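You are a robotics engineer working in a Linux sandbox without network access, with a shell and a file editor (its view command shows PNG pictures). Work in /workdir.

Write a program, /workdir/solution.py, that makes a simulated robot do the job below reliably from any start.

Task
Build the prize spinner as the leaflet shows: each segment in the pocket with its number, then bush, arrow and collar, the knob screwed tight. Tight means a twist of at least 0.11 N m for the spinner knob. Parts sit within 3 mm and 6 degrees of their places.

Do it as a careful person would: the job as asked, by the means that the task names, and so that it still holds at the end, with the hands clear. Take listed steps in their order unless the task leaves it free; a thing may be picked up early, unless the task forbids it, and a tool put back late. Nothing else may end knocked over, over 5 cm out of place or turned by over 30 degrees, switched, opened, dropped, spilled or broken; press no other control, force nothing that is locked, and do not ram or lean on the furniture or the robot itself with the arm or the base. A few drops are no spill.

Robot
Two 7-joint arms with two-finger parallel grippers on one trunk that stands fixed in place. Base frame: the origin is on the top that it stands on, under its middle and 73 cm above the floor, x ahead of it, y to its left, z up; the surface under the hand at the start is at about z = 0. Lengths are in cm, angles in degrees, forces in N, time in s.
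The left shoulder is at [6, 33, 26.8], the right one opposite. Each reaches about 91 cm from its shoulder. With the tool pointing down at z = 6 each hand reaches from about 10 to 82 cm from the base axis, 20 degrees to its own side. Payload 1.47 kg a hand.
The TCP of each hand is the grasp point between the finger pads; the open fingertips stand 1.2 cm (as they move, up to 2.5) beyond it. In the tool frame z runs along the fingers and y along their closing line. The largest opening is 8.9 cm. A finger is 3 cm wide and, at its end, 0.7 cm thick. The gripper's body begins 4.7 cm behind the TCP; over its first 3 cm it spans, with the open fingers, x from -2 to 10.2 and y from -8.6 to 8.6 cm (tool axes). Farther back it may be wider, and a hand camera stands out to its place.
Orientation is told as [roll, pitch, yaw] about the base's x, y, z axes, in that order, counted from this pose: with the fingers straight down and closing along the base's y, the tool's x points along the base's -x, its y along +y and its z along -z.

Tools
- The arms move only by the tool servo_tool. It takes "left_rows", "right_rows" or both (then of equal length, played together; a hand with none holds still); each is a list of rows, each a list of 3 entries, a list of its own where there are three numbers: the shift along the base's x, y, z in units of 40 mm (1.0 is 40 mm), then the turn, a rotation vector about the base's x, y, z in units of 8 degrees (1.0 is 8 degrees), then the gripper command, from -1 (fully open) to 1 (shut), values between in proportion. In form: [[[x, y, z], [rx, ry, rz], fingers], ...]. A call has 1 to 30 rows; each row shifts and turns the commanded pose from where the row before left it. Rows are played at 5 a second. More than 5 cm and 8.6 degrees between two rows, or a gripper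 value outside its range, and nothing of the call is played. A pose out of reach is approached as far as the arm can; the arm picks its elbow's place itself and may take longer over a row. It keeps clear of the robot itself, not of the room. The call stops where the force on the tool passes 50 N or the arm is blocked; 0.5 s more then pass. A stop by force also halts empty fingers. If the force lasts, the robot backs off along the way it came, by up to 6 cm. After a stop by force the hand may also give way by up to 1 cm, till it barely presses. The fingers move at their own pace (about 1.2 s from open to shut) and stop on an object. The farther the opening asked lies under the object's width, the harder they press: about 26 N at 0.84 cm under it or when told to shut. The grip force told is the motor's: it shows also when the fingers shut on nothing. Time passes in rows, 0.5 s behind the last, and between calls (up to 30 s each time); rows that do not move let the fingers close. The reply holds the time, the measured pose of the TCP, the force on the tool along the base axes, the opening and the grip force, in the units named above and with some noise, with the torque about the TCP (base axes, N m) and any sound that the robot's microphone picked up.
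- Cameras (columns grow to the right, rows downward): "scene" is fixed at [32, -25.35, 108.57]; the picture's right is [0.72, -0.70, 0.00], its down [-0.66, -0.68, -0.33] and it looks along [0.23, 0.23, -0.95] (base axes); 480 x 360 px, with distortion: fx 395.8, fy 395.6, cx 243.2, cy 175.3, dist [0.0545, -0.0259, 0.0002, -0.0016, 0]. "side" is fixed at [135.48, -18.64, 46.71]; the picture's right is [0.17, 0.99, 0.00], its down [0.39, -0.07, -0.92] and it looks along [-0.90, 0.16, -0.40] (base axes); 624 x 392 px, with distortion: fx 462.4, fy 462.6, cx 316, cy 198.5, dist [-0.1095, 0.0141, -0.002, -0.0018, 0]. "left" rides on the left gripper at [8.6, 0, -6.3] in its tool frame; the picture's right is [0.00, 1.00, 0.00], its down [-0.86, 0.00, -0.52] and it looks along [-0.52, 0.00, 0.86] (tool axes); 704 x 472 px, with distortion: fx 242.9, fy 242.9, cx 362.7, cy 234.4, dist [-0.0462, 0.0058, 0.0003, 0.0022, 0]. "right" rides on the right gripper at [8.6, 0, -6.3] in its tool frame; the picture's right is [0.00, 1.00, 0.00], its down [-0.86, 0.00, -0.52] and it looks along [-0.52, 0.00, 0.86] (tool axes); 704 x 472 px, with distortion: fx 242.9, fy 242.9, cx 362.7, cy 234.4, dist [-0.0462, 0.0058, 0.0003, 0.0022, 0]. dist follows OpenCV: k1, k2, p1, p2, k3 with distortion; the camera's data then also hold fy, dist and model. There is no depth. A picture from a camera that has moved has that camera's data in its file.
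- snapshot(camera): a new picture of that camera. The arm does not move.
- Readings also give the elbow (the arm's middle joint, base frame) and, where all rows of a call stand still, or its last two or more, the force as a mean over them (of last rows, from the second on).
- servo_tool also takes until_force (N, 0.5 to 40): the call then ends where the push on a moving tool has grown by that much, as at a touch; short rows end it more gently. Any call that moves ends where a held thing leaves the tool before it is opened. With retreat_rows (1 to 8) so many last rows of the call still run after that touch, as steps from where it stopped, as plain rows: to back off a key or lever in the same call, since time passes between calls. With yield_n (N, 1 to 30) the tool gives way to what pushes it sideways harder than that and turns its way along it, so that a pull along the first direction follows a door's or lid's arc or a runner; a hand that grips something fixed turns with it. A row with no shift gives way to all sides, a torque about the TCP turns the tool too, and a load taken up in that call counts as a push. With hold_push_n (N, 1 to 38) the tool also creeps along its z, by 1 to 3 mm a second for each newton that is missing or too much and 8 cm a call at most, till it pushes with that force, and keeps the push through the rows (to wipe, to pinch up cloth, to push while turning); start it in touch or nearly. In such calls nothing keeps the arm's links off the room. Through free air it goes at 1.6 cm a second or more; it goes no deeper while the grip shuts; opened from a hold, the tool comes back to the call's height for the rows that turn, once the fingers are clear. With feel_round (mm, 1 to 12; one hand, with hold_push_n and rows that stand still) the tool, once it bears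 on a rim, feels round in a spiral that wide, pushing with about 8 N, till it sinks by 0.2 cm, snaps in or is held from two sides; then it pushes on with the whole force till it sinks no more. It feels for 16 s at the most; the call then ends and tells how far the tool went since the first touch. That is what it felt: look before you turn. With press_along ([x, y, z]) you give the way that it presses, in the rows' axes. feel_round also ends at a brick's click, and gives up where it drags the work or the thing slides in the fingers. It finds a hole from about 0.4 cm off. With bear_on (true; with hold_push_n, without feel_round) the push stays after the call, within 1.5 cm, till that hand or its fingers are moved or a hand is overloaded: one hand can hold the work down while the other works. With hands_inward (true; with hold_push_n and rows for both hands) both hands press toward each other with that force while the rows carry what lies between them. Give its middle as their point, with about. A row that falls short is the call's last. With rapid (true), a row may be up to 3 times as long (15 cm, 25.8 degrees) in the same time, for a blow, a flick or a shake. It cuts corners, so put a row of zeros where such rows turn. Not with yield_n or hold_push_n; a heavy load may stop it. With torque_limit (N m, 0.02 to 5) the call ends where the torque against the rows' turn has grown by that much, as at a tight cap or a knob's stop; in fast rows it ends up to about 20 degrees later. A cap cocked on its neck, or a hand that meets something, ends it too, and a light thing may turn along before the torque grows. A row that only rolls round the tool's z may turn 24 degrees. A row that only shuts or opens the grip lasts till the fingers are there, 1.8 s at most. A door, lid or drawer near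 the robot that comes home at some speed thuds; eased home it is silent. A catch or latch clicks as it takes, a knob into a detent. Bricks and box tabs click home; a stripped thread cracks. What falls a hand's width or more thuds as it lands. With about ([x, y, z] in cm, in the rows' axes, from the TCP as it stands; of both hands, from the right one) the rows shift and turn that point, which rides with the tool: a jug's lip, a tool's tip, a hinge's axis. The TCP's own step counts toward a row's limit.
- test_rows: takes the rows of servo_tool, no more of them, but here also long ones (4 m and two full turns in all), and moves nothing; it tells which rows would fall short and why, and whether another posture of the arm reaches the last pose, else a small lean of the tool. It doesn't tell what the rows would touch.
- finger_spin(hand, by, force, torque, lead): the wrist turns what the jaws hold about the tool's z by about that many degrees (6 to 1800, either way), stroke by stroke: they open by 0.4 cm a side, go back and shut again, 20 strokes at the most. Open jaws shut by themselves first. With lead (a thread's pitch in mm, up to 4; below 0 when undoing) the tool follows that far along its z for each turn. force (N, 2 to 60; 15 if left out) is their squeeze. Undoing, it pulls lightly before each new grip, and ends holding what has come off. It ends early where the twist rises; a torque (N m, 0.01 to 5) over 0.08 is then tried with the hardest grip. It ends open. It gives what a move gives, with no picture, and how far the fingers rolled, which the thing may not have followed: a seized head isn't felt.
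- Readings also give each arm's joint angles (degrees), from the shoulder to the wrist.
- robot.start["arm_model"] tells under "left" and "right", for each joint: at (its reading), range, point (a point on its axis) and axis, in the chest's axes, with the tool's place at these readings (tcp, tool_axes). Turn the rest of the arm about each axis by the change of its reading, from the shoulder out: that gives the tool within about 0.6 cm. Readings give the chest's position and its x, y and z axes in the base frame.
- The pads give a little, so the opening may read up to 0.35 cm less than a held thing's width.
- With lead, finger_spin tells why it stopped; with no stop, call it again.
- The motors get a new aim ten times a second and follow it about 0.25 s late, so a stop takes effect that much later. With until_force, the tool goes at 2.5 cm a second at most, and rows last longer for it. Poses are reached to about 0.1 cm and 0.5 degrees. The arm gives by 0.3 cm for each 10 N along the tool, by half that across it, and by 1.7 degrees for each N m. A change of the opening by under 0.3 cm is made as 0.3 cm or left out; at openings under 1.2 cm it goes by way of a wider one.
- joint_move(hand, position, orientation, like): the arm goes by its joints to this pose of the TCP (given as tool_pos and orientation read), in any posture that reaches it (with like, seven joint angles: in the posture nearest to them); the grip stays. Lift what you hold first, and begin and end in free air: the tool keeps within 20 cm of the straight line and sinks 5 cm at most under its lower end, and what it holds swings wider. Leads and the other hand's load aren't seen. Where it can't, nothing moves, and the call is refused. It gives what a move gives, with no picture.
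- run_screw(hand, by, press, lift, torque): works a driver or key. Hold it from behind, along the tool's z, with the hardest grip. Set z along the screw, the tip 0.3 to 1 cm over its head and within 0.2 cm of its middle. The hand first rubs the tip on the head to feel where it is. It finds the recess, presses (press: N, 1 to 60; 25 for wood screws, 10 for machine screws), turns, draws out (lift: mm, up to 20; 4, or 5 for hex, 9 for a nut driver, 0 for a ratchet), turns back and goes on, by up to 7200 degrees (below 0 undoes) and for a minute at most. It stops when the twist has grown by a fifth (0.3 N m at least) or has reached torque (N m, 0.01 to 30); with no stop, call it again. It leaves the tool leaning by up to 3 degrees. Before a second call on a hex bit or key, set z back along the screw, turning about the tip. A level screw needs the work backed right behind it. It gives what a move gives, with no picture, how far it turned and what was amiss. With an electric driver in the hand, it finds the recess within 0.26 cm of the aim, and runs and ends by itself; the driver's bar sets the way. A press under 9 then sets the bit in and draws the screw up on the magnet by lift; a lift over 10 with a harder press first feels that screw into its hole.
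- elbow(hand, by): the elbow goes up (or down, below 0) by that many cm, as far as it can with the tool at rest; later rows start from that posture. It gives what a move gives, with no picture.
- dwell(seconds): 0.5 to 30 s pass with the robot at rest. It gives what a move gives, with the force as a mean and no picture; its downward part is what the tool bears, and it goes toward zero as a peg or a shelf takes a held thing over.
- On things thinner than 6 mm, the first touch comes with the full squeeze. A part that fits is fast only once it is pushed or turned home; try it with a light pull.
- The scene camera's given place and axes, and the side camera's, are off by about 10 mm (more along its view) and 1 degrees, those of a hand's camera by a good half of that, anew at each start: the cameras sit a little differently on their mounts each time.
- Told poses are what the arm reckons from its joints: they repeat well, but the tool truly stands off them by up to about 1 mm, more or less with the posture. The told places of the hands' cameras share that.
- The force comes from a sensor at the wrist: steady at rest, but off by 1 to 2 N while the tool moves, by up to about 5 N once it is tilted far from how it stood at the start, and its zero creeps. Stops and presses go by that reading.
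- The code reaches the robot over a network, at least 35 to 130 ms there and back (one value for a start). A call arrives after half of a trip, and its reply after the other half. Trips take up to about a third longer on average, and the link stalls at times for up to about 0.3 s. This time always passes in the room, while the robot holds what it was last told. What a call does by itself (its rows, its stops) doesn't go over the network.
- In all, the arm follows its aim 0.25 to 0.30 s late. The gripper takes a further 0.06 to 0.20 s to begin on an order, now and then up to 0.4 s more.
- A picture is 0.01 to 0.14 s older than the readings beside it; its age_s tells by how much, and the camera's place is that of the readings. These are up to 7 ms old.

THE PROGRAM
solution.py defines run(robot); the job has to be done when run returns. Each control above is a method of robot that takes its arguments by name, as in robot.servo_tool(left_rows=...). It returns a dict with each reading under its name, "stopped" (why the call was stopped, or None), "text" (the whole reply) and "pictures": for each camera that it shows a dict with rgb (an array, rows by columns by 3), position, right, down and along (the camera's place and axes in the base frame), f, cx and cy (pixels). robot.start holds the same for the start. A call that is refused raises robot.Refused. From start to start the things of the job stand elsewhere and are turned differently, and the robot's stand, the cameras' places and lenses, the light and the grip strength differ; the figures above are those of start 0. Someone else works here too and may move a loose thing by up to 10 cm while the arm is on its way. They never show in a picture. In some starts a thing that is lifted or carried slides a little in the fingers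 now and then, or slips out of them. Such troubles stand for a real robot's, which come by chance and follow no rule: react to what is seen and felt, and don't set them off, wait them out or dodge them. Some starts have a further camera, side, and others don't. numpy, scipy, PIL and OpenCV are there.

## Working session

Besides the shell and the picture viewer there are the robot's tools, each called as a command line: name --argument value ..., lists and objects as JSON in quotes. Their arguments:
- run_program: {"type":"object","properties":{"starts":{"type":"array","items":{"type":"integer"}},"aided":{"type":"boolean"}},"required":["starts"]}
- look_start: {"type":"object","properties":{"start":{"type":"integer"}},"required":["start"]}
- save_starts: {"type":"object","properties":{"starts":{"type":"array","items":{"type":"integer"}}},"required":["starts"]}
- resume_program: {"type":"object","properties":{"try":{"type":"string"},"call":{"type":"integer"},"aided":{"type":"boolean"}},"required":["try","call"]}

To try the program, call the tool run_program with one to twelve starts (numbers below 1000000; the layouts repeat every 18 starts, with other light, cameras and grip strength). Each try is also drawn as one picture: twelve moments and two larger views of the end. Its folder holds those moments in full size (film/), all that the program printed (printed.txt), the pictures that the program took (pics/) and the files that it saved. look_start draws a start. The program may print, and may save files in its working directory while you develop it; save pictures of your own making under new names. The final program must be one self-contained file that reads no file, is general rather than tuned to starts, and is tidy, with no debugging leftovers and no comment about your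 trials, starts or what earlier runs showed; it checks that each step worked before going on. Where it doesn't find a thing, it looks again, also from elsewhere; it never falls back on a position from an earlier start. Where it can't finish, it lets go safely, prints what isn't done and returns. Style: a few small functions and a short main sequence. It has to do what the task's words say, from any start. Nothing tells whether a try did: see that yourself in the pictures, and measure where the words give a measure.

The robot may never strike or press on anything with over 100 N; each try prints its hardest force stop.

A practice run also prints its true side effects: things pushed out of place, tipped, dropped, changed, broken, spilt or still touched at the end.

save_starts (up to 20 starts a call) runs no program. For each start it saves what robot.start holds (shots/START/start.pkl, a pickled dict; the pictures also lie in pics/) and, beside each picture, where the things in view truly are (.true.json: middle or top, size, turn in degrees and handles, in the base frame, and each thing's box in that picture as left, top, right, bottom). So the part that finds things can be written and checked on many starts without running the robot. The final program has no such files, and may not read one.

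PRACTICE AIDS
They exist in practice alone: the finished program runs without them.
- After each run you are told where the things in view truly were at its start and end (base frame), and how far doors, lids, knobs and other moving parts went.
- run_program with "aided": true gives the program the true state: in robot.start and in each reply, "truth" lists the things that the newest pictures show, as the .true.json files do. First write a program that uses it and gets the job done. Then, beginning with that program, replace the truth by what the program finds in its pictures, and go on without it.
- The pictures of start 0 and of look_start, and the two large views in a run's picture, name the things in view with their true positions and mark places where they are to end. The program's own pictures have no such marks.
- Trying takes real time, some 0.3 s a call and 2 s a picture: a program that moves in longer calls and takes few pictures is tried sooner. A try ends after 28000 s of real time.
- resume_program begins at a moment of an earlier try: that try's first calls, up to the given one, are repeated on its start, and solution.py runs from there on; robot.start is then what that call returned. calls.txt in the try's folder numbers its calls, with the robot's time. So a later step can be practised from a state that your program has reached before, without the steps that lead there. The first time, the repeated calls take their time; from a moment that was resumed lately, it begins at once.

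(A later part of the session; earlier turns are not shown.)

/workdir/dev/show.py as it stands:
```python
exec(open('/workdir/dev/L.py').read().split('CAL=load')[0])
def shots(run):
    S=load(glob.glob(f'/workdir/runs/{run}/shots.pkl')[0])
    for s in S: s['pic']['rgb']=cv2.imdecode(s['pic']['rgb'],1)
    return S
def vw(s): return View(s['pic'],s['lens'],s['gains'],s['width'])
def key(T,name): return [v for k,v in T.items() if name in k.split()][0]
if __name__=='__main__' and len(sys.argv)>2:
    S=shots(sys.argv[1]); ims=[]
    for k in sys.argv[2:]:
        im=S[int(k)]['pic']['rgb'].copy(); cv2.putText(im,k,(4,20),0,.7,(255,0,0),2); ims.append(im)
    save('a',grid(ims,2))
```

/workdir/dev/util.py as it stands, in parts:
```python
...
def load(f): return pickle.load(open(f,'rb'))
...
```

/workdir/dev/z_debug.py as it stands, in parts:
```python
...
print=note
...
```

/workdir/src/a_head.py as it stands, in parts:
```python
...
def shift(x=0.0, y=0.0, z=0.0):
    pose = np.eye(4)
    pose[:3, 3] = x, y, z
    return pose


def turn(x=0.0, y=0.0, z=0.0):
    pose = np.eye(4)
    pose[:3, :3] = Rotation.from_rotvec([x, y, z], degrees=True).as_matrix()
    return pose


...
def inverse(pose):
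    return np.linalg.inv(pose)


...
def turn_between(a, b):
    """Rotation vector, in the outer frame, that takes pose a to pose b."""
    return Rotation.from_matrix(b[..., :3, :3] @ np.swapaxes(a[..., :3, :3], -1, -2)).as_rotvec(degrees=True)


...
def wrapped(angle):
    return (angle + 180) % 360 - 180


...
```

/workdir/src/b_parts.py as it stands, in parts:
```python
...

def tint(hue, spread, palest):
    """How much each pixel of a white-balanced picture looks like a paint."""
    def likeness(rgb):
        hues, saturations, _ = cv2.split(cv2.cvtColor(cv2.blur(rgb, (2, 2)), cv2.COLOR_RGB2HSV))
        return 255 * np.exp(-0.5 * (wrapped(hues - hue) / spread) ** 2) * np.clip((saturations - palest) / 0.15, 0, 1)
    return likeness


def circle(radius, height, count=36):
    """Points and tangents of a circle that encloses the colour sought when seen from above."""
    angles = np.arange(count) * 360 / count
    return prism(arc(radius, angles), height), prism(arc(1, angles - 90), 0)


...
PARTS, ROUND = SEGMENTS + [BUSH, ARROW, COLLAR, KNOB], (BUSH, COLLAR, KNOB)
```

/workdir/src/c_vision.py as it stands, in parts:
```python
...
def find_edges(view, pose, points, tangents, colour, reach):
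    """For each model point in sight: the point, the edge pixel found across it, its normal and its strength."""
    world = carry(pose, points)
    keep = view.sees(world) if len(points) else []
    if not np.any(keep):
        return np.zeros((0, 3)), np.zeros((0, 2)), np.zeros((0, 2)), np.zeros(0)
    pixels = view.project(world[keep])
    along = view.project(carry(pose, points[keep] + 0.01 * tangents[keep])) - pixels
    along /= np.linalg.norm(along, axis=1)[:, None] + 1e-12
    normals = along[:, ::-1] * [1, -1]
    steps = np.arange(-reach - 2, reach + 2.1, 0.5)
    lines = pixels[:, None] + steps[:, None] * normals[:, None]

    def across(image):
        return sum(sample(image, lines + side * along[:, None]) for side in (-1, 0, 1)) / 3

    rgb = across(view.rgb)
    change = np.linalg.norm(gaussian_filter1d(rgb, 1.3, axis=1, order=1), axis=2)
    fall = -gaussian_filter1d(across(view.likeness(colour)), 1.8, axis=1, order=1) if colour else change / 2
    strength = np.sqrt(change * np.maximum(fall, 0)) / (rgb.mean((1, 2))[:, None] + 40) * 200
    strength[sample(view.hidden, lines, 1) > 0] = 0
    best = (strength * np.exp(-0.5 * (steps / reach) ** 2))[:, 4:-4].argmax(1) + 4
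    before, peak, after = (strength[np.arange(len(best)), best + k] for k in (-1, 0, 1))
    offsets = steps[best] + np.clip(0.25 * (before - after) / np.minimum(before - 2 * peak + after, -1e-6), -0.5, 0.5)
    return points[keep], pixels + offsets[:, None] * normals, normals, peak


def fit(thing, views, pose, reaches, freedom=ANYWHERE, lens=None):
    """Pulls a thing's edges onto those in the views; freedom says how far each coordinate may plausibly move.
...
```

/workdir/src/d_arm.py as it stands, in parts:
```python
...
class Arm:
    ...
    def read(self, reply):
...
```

View /workdir/v/a.png

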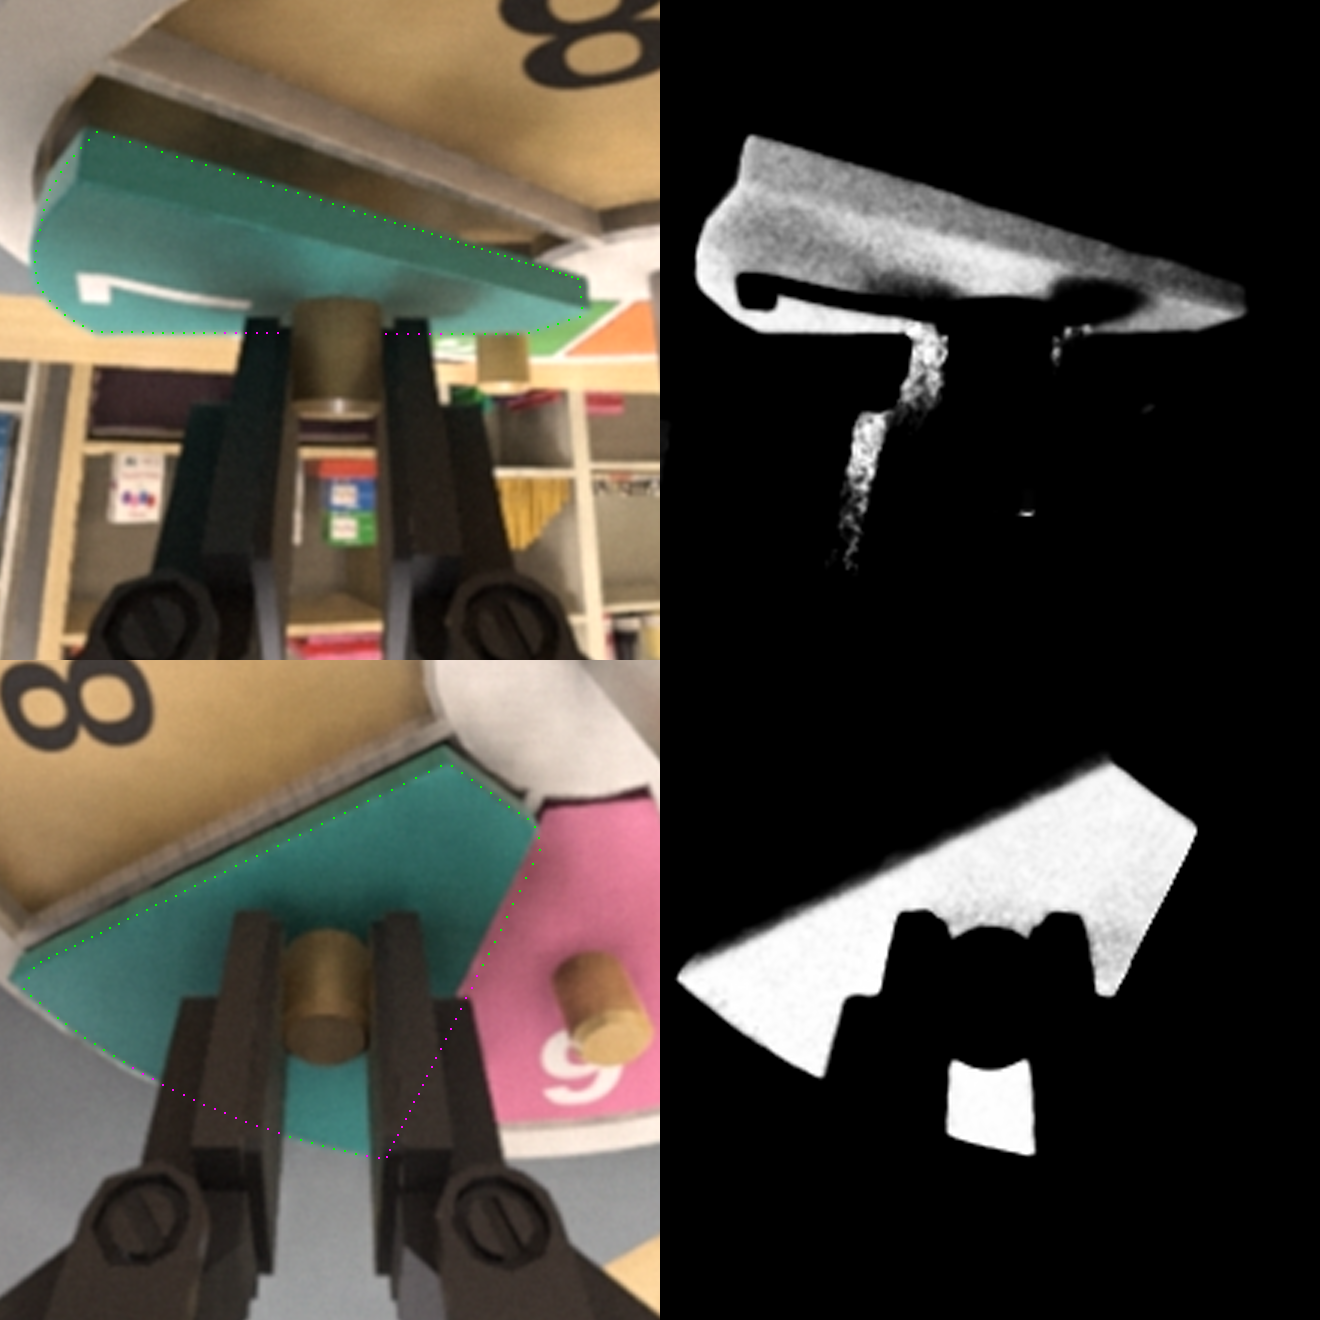

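```bash
cd /workdir; cat > dev/t14.py <<'E'
# in-hand consistency benchmark: pick picture vs hover pictures
exec(open('/workdir/dev/show.py').read().split("if __name__")[0])
import re,os
def cases(runs):
    out=[]
    for run in runs:
        S=shots(run); cur=None
        for line in open(f'/workdir/runs/{run}/log.txt'):
            m=re.match(r'\[\d+s #\d+ p(\d+)\] (\S+) (.*)',line)
            if not m: continue
            k,w,rest=int(m[1])-1,m[2],m[3]
            if w=='plan': name=rest.split()[0]; tilt=int(re.search(r'tilt (\d+)',rest)[1])
            if w=='picked': cur=dict(run=run,name=name,tilt=tilt,pick=S[k],k=k,hover=[]); out.append(cur)
            if w=='align' and len(cur['hover'])<2: cur['hover'].append(S[k])
    return [c for c in out if c['hover'] and key(c['pick']['truth'],c['name'])['tilt']<2 and c['name'] in 'red yellow blue orange green pink teal purple' and key(c['pick']['truth'],c['name'])['centre'][2]<2.1]
if os.path.exists('/tmp/cases.pkl'): C=load('/tmp/cases.pkl')
else: C=cases(['012_start0','012_start1','012_start11','012_start15']); pickle.dump(C,open('/tmp/cases.pkl','wb'))
def bench(verbose=False):
    E=[]
    for c in C:
        P=[p for p in PARTS if p.name.startswith(c['name'])][0]; v=vw(c['pick']); t=key(c['pick']['truth'],c['name'])
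        p0=shift(*t['centre'][:2],.88)@turn(z=t['yaw']+90)@shift(-.2)
        p,s=fit(P,[v],p0,(10,8,5,3,2,2),np.array([.3,.3,.03,.3,.3,6])); hold=inverse(v.tool)@p
        for h in c['hover'][:1]:
            w=vw(h); q,s2=fit(P,[w],w.tool@hold,(8,5,3,2,2),np.array([.3,.3,.1,2,2,6])); d=(inverse(w.tool@hold)@q)
            E.append([*d[:3,3],*turn_between(np.eye(4),d),s,s2])
            if verbose and np.abs(d[:2,3]).max()>.06: print(c['run'],c['k'],c['name'],c['tilt'],np.array(E[-1]))
    E=np.array(E); print(len(E),'rms',np.sqrt((E[:,:6]**2).mean(0))*[10,10,10,1,1,1],'max',np.abs(E[:,:6]).max(0),'sup',E[:,6:].mean(0),E[:,6:].min(0))
bench(True)
E
python3 dev/t14.py
python3 - <<'E'
s=open('/workdir/src/c_vision.py').read()
s=s.replace("np.sqrt(change * np.maximum(fall, 0))","np.sqrt(change * np.clip(fall, 0, change))")
open('/workdir/src/c_vision.py','w').write(s)
E
python3 dev/t14.py
python3 - <<'E'
s=open('/workdir/src/b_parts.py').read()
a=s.index('def tint('); b=s.index('def circle(')
s=s[:a]+'''def tint(hue, spread, palest):
    """How much each pixel of a white-balanced picture looks like a paint, also where that is washed out."""
    def likeness(rgb):
        hues, saturations, _ = cv2.split(cv2.cvtColor(rgb, cv2.COLOR_RGB2HSV))
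        off = wrapped(hues - hue)
        pure = np.exp(-0.5 * (off / spread) ** 2) * np.clip((saturations - palest) / 0.15, 0, 1)
        return 200 * pure + 200 * saturations * np.cos(np.radians(off))
    return likeness


'''+s[b:]
open('/workdir/src/b_parts.py','w').write(s)
E
python3 dev/t14.py
```

```text
012_start0 27 yellow 0 [-0.04 -0.07  0.03  0.6   0.65 -0.    0.9   0.93]
012_start0 36 blue 10 [ 0.07  0.12 -0.14 -0.75  0.01  0.12  0.98  0.9 ]
012_start0 47 orange 0 [ 0.08 -0.03 -0.01 -0.86 -0.23  0.41  0.93  0.92]
012_start0 76 teal 20 [-0.05 -0.08 -0.06 -0.73  0.39  0.31  0.93  0.87]
012_start1 27 yellow 0 [-0.05 -0.1   0.05  0.6   0.83  0.    0.87  0.89]
012_start1 37 blue 10 [ 0.09  0.11 -0.14 -0.72  0.48  0.01  0.93  0.91]
012_start1 48 orange 0 [ 0.07 -0.02  0.01 -0.12 -0.11  0.02  0.98  0.95]
012_start1 93 teal 0 [ 0.15  0.22 -0.08 -0.28  1.11  0.48  0.97  0.8 ]
012_start1 142 teal 0 [ 0.15 -0.25 -0.1   0.21  0.9  -0.44  0.96  0.82]
012_start11 35 blue 10 [-0.07  0.02 -0.48  0.46  5.22 -0.71  0.91  0.94]
012_start11 45 orange 0 [-0.08  0.02  0.04 -0.32  0.04 -0.1   0.92  0.94]
012_start11 77 teal 0 [ 0.14 -0.23 -0.08  0.1   1.03 -0.42  0.93  0.79]
012_start15 28 yellow 0 [ 0.06  0.01  0.   -0.3  -0.05  0.08  0.93  0.87]
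012_start15 40 blue 10 [ 0.08  0.13 -0.1  -1.01  0.58  0.    0.99  0.83]
012_start15 83 teal 30 [ 0.04  0.1  -0.05 -0.2  -0.05 -0.15  0.76  0.86]
33 rms [0.63 0.88 1.04 0.54 1.14 0.47] max [0.15 0.25 0.48 1.01 5.22 1.62] sup [0.93 0.91] [0.76 0.79]
012_start0 27 yellow 0 [-0.05 -0.09 -0.01  0.09 -0.27 -2.11  0.66  0.92]
012_start0 47 orange 0 [ 0.18  0.04  0.03 -0.31 -0.17 -0.35  0.82  0.93]
012_start0 65 pink 0 [-0.11  0.24  0.01 -0.06 -0.05  1.85  0.77  0.97]
012_start0 76 teal 20 [-0.03 -0.07 -0.04 -0.86  0.61  0.52  0.94  0.88]
012_start1 27 yellow 0 [-0.17 -0.28  0.09  0.34  0.83  0.7   0.69  0.9 ]
012_start1 37 blue 10 [-0.08 -0.07  0.03 -0.4   0.59 -0.03  0.81  0.96]
012_start1 72 pink 0 [-0.1  -0.22 -0.    0.26 -0.03 -0.01  0.69  0.94]
012_start1 142 teal 0 [ 0.11 -0.07 -0.07 -0.56  0.92 -0.83  0.95  0.83]
012_start11 35 blue 10 [-0.08  0.01 -0.45  0.29  5.14 -0.26  0.9   0.92]
012_start11 77 teal 0 [ 0.07 -0.15 -0.07 -1.17  0.26 -2.57  0.94  0.71]
012_start15 94 purple 30 [ 0.02  0.08 -0.04  0.77  0.58  1.01  0.86  0.89]
33 rms [0.6  0.87 0.86 0.45 1.   0.77] max [0.18 0.28 0.45 1.17 5.14 2.57] sup [0.89 0.93] [0.66 0.71]
012_start0 27 yellow 0 [-0.25 -0.32  0.1   0.8  -0.99 -2.12  0.67  0.74]
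012_start0 65 pink 0 [-0.09  0.22 -0.01  0.01 -0.16  1.96  0.77  0.98]
012_start0 86 purple 30 [-0.04  0.07  0.09 -0.05  0.35  0.4   0.9   0.93]
012_start1 18 red 0 [-0.05 -0.22  0.04  1.35  0.78  0.68  0.98  0.77]
012_start1 27 yellow 0 [-0.3  -0.29  0.18  0.35 -0.56 -1.52  0.75  0.83]
012_start1 37 blue 10 [-0.13 -0.11  0.09 -0.11  0.87 -0.07  0.84  0.94]
012_start1 72 pink 0 [-0.12 -0.24  0.08 -0.71  0.07 -0.27  0.65  0.97]
012_start1 93 teal 0 [-0.07 -0.03  0.07  0.01  0.51  0.49  0.95  0.93]
012_start11 26 yellow 0 [-0.26 -0.15  0.12  1.82 -1.05  2.37  0.94  0.53]
012_start11 35 blue 10 [-0.07  0.04 -0.32  0.02  2.97  0.58  0.9   0.92]
012_start15 18 red 0 [-0.01 -0.33 -0.02  1.69  0.24  0.21  0.98  0.8 ]
012_start15 94 purple 30 [-0.01  0.07  0.02  1.21  0.64  1.34  0.88  0.86]
33 rms [0.93 1.24 0.8  0.63 0.73 0.78] max [0.3  0.33 0.32 1.82 2.97 2.37] sup [0.9  0.91] [0.65 0.53]
```

```bash
cd /workdir && wc -l src/*.py dev/*.py && cat src/a_head.py src/b_parts.py
```

```text
   87 src/a_head.py
  143 src/b_parts.py
  209 src/c_vision.py
  203 src/d_arm.py
  177 src/e_bench.py
  271 src/f_skills.py
   29 dev/L.py
   36 dev/bot.py
   31 dev/e1.py
   30 dev/e2.py
   49 dev/e3.py
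   36 dev/kin.py
   16 dev/m1.py
    8 dev/m2.py
   13 dev/m3.py
   12 dev/show.py
   42 dev/t1.py
   16 dev/t10.py
   26 dev/t11.py
   16 dev/t12.py
    9 dev/t13.py
   29 dev/t14.py
   13 dev/t2.py
   10 dev/t3.py
    9 dev/t4.py
   15 dev/t5.py
    8 dev/t6.py
   38 dev/t7.py
   27 dev/t8.py
   15 dev/t9.py
    9 dev/util.py
   37 dev/vis0.py
   33 dev/z_debug.py
 1702 total
"""Builds the prize spinner: eight segments, then bush, arrow, collar and knob.

Lengths are in cm, angles in degrees, poses are 4 x 4 matrices in the base frame.
"""
from dataclasses import dataclass, field

import cv2
import numpy as np
from scipy.ndimage import gaussian_filter1d
from scipy.optimize import least_squares
from scipy.spatial.transform import Rotation


class Trouble(Exception):
    """A step did not work; the message says which."""


# ---------------------------------------------------------------- poses

def shift(x=0.0, y=0.0, z=0.0):
    pose = np.eye(4)
    pose[:3, 3] = x, y, z
    return pose


def turn(x=0.0, y=0.0, z=0.0):
    pose = np.eye(4)
    pose[:3, :3] = Rotation.from_rotvec([x, y, z], degrees=True).as_matrix()
    return pose


def nudge(six):
    return shift(*six[:3]) @ turn(*six[3:])


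def inverse(pose):
    return np.linalg.inv(pose)


def carry(pose, points):
    """Points (n, 3) moved by one pose or by each of a stack of poses."""
    return points @ np.swapaxes(pose[..., :3, :3], -1, -2) + pose[..., None, :3, 3]


def turn_between(a, b):
    """Rotation vector, in the outer frame, that takes pose a to pose b."""
    return Rotation.from_matrix(b[..., :3, :3] @ np.swapaxes(a[..., :3, :3], -1, -2)).as_rotvec(degrees=True)


def apart(a, b):
    return np.linalg.norm(a[:3, 3] - b[:3, 3])


def distance(poses, pose):
    """How far poses are from one, five degrees counting as a centimetre."""
    return (np.linalg.norm(poses[..., :3, 3] - pose[:3, 3], axis=-1)
            + np.linalg.norm(turn_between(poses, pose), axis=-1) / 5)


def lean(pose):
    """Angle between the pose's z and straight up."""
    return np.degrees(np.arccos(np.clip(pose[..., 2, 2], -1, 1)))


def heading(pose):
    return np.degrees(np.arctan2(pose[1, 0], pose[0, 0]))


def wrapped(angle):
    return (angle + 180) % 360 - 180


def lattice(xs, ys, zs):
    return np.stack(np.meshgrid(xs, ys, zs), -1).reshape(-1, 3).astype(float)


def arc(radius, degrees):
    return radius * np.c_[np.cos(np.radians(degrees)), np.sin(np.radians(degrees))]


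def prism(outline, *heights):
    return np.vstack([np.c_[outline, np.full(len(outline), z)] for z in heights])


def cylinder(radius, *heights, sides=32):
    return prism(arc(radius, np.arange(sides) * 360 / sides), *heights)

# ---------------------------------------------------------------- the kit

BOARD_TOP, POCKET_FLOOR, RIM_TOP, SPINDLE_TOP = 0.9, 2.3, 2.8, 8.5
PEG_CIRCLE = 6.55
ANYWHERE = np.array([3, 3, 3, 40, 40, 40])
LEVEL = np.array([3, 3, 0.002, 0.01, 0.01, 40])


def white(rgb):
    return rgb.min(-1)


def bright(rgb):
    return rgb.max(-1)


def black(rgb):
    return 255 - rgb.max(-1)


def vivid(rgb):
    return 400 * (1 - rgb.min(-1) / (rgb.max(-1) + 5))


def grey(rgb):
    return -vivid(rgb)


def tint(hue, spread, palest):
    """How much each pixel of a white-balanced picture looks like a paint, also where that is washed out."""
    def likeness(rgb):
        hues, saturations, _ = cv2.split(cv2.cvtColor(rgb, cv2.COLOR_RGB2HSV))
        off = wrapped(hues - hue)
        pure = np.exp(-0.5 * (off / spread) ** 2) * np.clip((saturations - palest) / 0.15, 0, 1)
        return 200 * pure + 200 * saturations * np.cos(np.radians(off))
    return likeness


def circle(radius, height, count=36):
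    """Points and tangents of a circle that encloses the colour sought when seen from above."""
    angles = np.arange(count) * 360 / count
    return prism(arc(radius, angles), height), prism(arc(1, angles - 90), 0)


class Board:
    """The kit's board, framed at the middle of its top; leaflet and party favours stand behind its far long edge."""
    solids = [lattice([-34, 34], [-16, 16], [0]), lattice([-31.5, -3], [23.2, 34], [12.6])] + [
        lattice([-4, 40], [17.2 + back, 39], [min(26.6, 2 * back)]) for back in np.arange(0, 14, 0.5)]

    def edges(self, view, pose):
        corners = prism(np.array([[34, 16], [34, -16], [-34, -16], [-34, 16], [34, 16]]), 0)
        points = np.vstack([np.linspace(a, b, 60) for a, b in zip(corners, corners[1:])])
        return [(points, np.repeat(np.diff(corners, axis=0) / 50, 60, 0), grey)]


class Base:
    """The spinner's base. Its frame stands on the board under the spindle, with pocket 3 along x."""
    solids = [cylinder(12.2, RIM_TOP - BOARD_TOP), lattice([-2, 2], [-13.2, -12], [2.4]),
              cylinder(0.4, SPINDLE_TOP - BOARD_TOP)]

    def __init__(self):
        angles = np.arange(1.5, 360, 3)
        outer, inner = angles[np.abs(angles - 270) > 15], angles[np.abs(angles % 45 - 22.5) > 4]
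        points, tangents = [arc(12.22, outer), arc(10.98, inner)], [-arc(1, outer + 90), arc(1, inner + 90)]
        for rib in np.arange(22.5, 360, 45):
            for side in (1, -1):
                points.append(np.linspace(3.2, 10.2, 12)[:, None] * arc(1, rib) + arc(0.14 * side, rib + 90))
                tangents.append(np.tile(arc(side, rib), (12, 1)))
        self.lines = prism(np.vstack(points), RIM_TOP - BOARD_TOP), prism(np.vstack(tangents), 0)

    def edges(self, view, pose):
        return [(*self.lines, white)]


@dataclass(eq=False)
class Part:
    """A loose part. Its frame stands on its underside, on the axis of the round piece by which it is held."""
    name: str
    colour: object
    pieces: list
    radius: float
    held: tuple
    rests: list
    covers: tuple = ()
    bore: float = 0.0
    outline: object = None

    @property
    def solids(self):
        return self.pieces + list(self.covers)

    @property
    def reach(self):
        return np.linalg.norm(np.vstack(self.pieces)[:, :2], axis=1).max()

    @property
    def middle(self):
        return np.array([0, 0, self.pieces[0][:, 2].max() / 2])

    def centre(self, pose):
        return carry(pose, self.middle[None])[0]

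    def edges(self, view, pose):
        found = [(*silhouette(view, pose, self.pieces, self.covers), self.outline)]
        eye = carry(inverse(pose), view.camera[None, :3, 3])[0]
        if self.bore and abs(eye[2]) > 0.35 * np.linalg.norm(eye):
            side = np.sign(eye[2])
            points, tangents = circle(self.radius, self.held[1] * (side > 0))
            near = points[:, :2] @ eye[:2] > self.radius ** 2
            found.append((points[near], side * tangents[near], None))
            points, tangents = circle(self.bore, self.held[1] * (side > 0), 24)
            found.append((points, -side * tangents, bright))
        return found


def spun(step, tilts=(0,)):
    return [turn(z=yaw) @ turn(y=tilt) for tilt in tilts for yaw in range(0, 360, step)]


def segment(name, colour):
    outline = np.vstack([arc(10.84, np.linspace(-21.3, 21.3, 9)), [[2.66, 0.86], [2.66, -0.86]]]) - [PEG_CIRCLE, 0]
    return Part(name + " segment", colour, [prism(outline, 0, 0.6)], 0.7, (0.6, 2.2), spun(15),
                covers=(cylinder(0.72, 0.6, 2.2),), outline=colour)


RED, BRASS = tint(3, 9, 0.3), tint(41, 10, 0.48)
BOARD, BASE = Board(), Base()
SEGMENTS = [segment("red", RED), segment("yellow", tint(47, 6, 0.43)), segment("blue", tint(217, 15, 0.2)),
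            segment("orange", tint(21, 6, 0.43)), segment("green", tint(114, 20, 0.18)),
            segment("pink", tint(344, 9, 0.2)), segment("teal", tint(176, 14, 0.2)),
            segment("purple", tint(278, 18, 0.18))]
BUSH = Part("bush", BRASS, [cylinder(1.1, 0, 2.2)], 1.1, (0, 2.2), [np.eye(4)] + spun(45, (35, 90)),
            bore=0.45, outline=vivid)
ARROW = Part("arrow", black, [cylinder(1.2, 0, 1.4), lattice([-4.75, 7.3], [-0.5, 0.5], [0, 0.3]),
                              prism(np.array([[7.2, 1.4], [7.2, -1.4], [10.2, 0]]), 0, 0.3),
                              np.vstack([lattice([-7.8, -5.8], [-1.5, 1.5], [0, 0.3]),
                                         lattice([-4.65], [-0.5, 0.5], [0, 0.3])])], 1.2, (0, 1.4), spun(8), bore=0.42)
COLLAR = Part("collar", white, [cylinder(1.0, 0, 1.0)], 1.0, (0, 1.0), [np.eye(4)] + spun(45, (45, 90)), bore=0.43)
KNOB = Part("knob", RED, [np.vstack([cylinder(1.6, 0.05, 1.28, sides=10), cylinder(1.1, 1.65, sides=10), [[0, 0, 1.8]]])],
            1.52, (0, 1.3), spun(180) + spun(45, (30,)), outline=RED)
PARTS, ROUND = SEGMENTS + [BUSH, ARROW, COLLAR, KNOB], (BUSH, COLLAR, KNOB)
```

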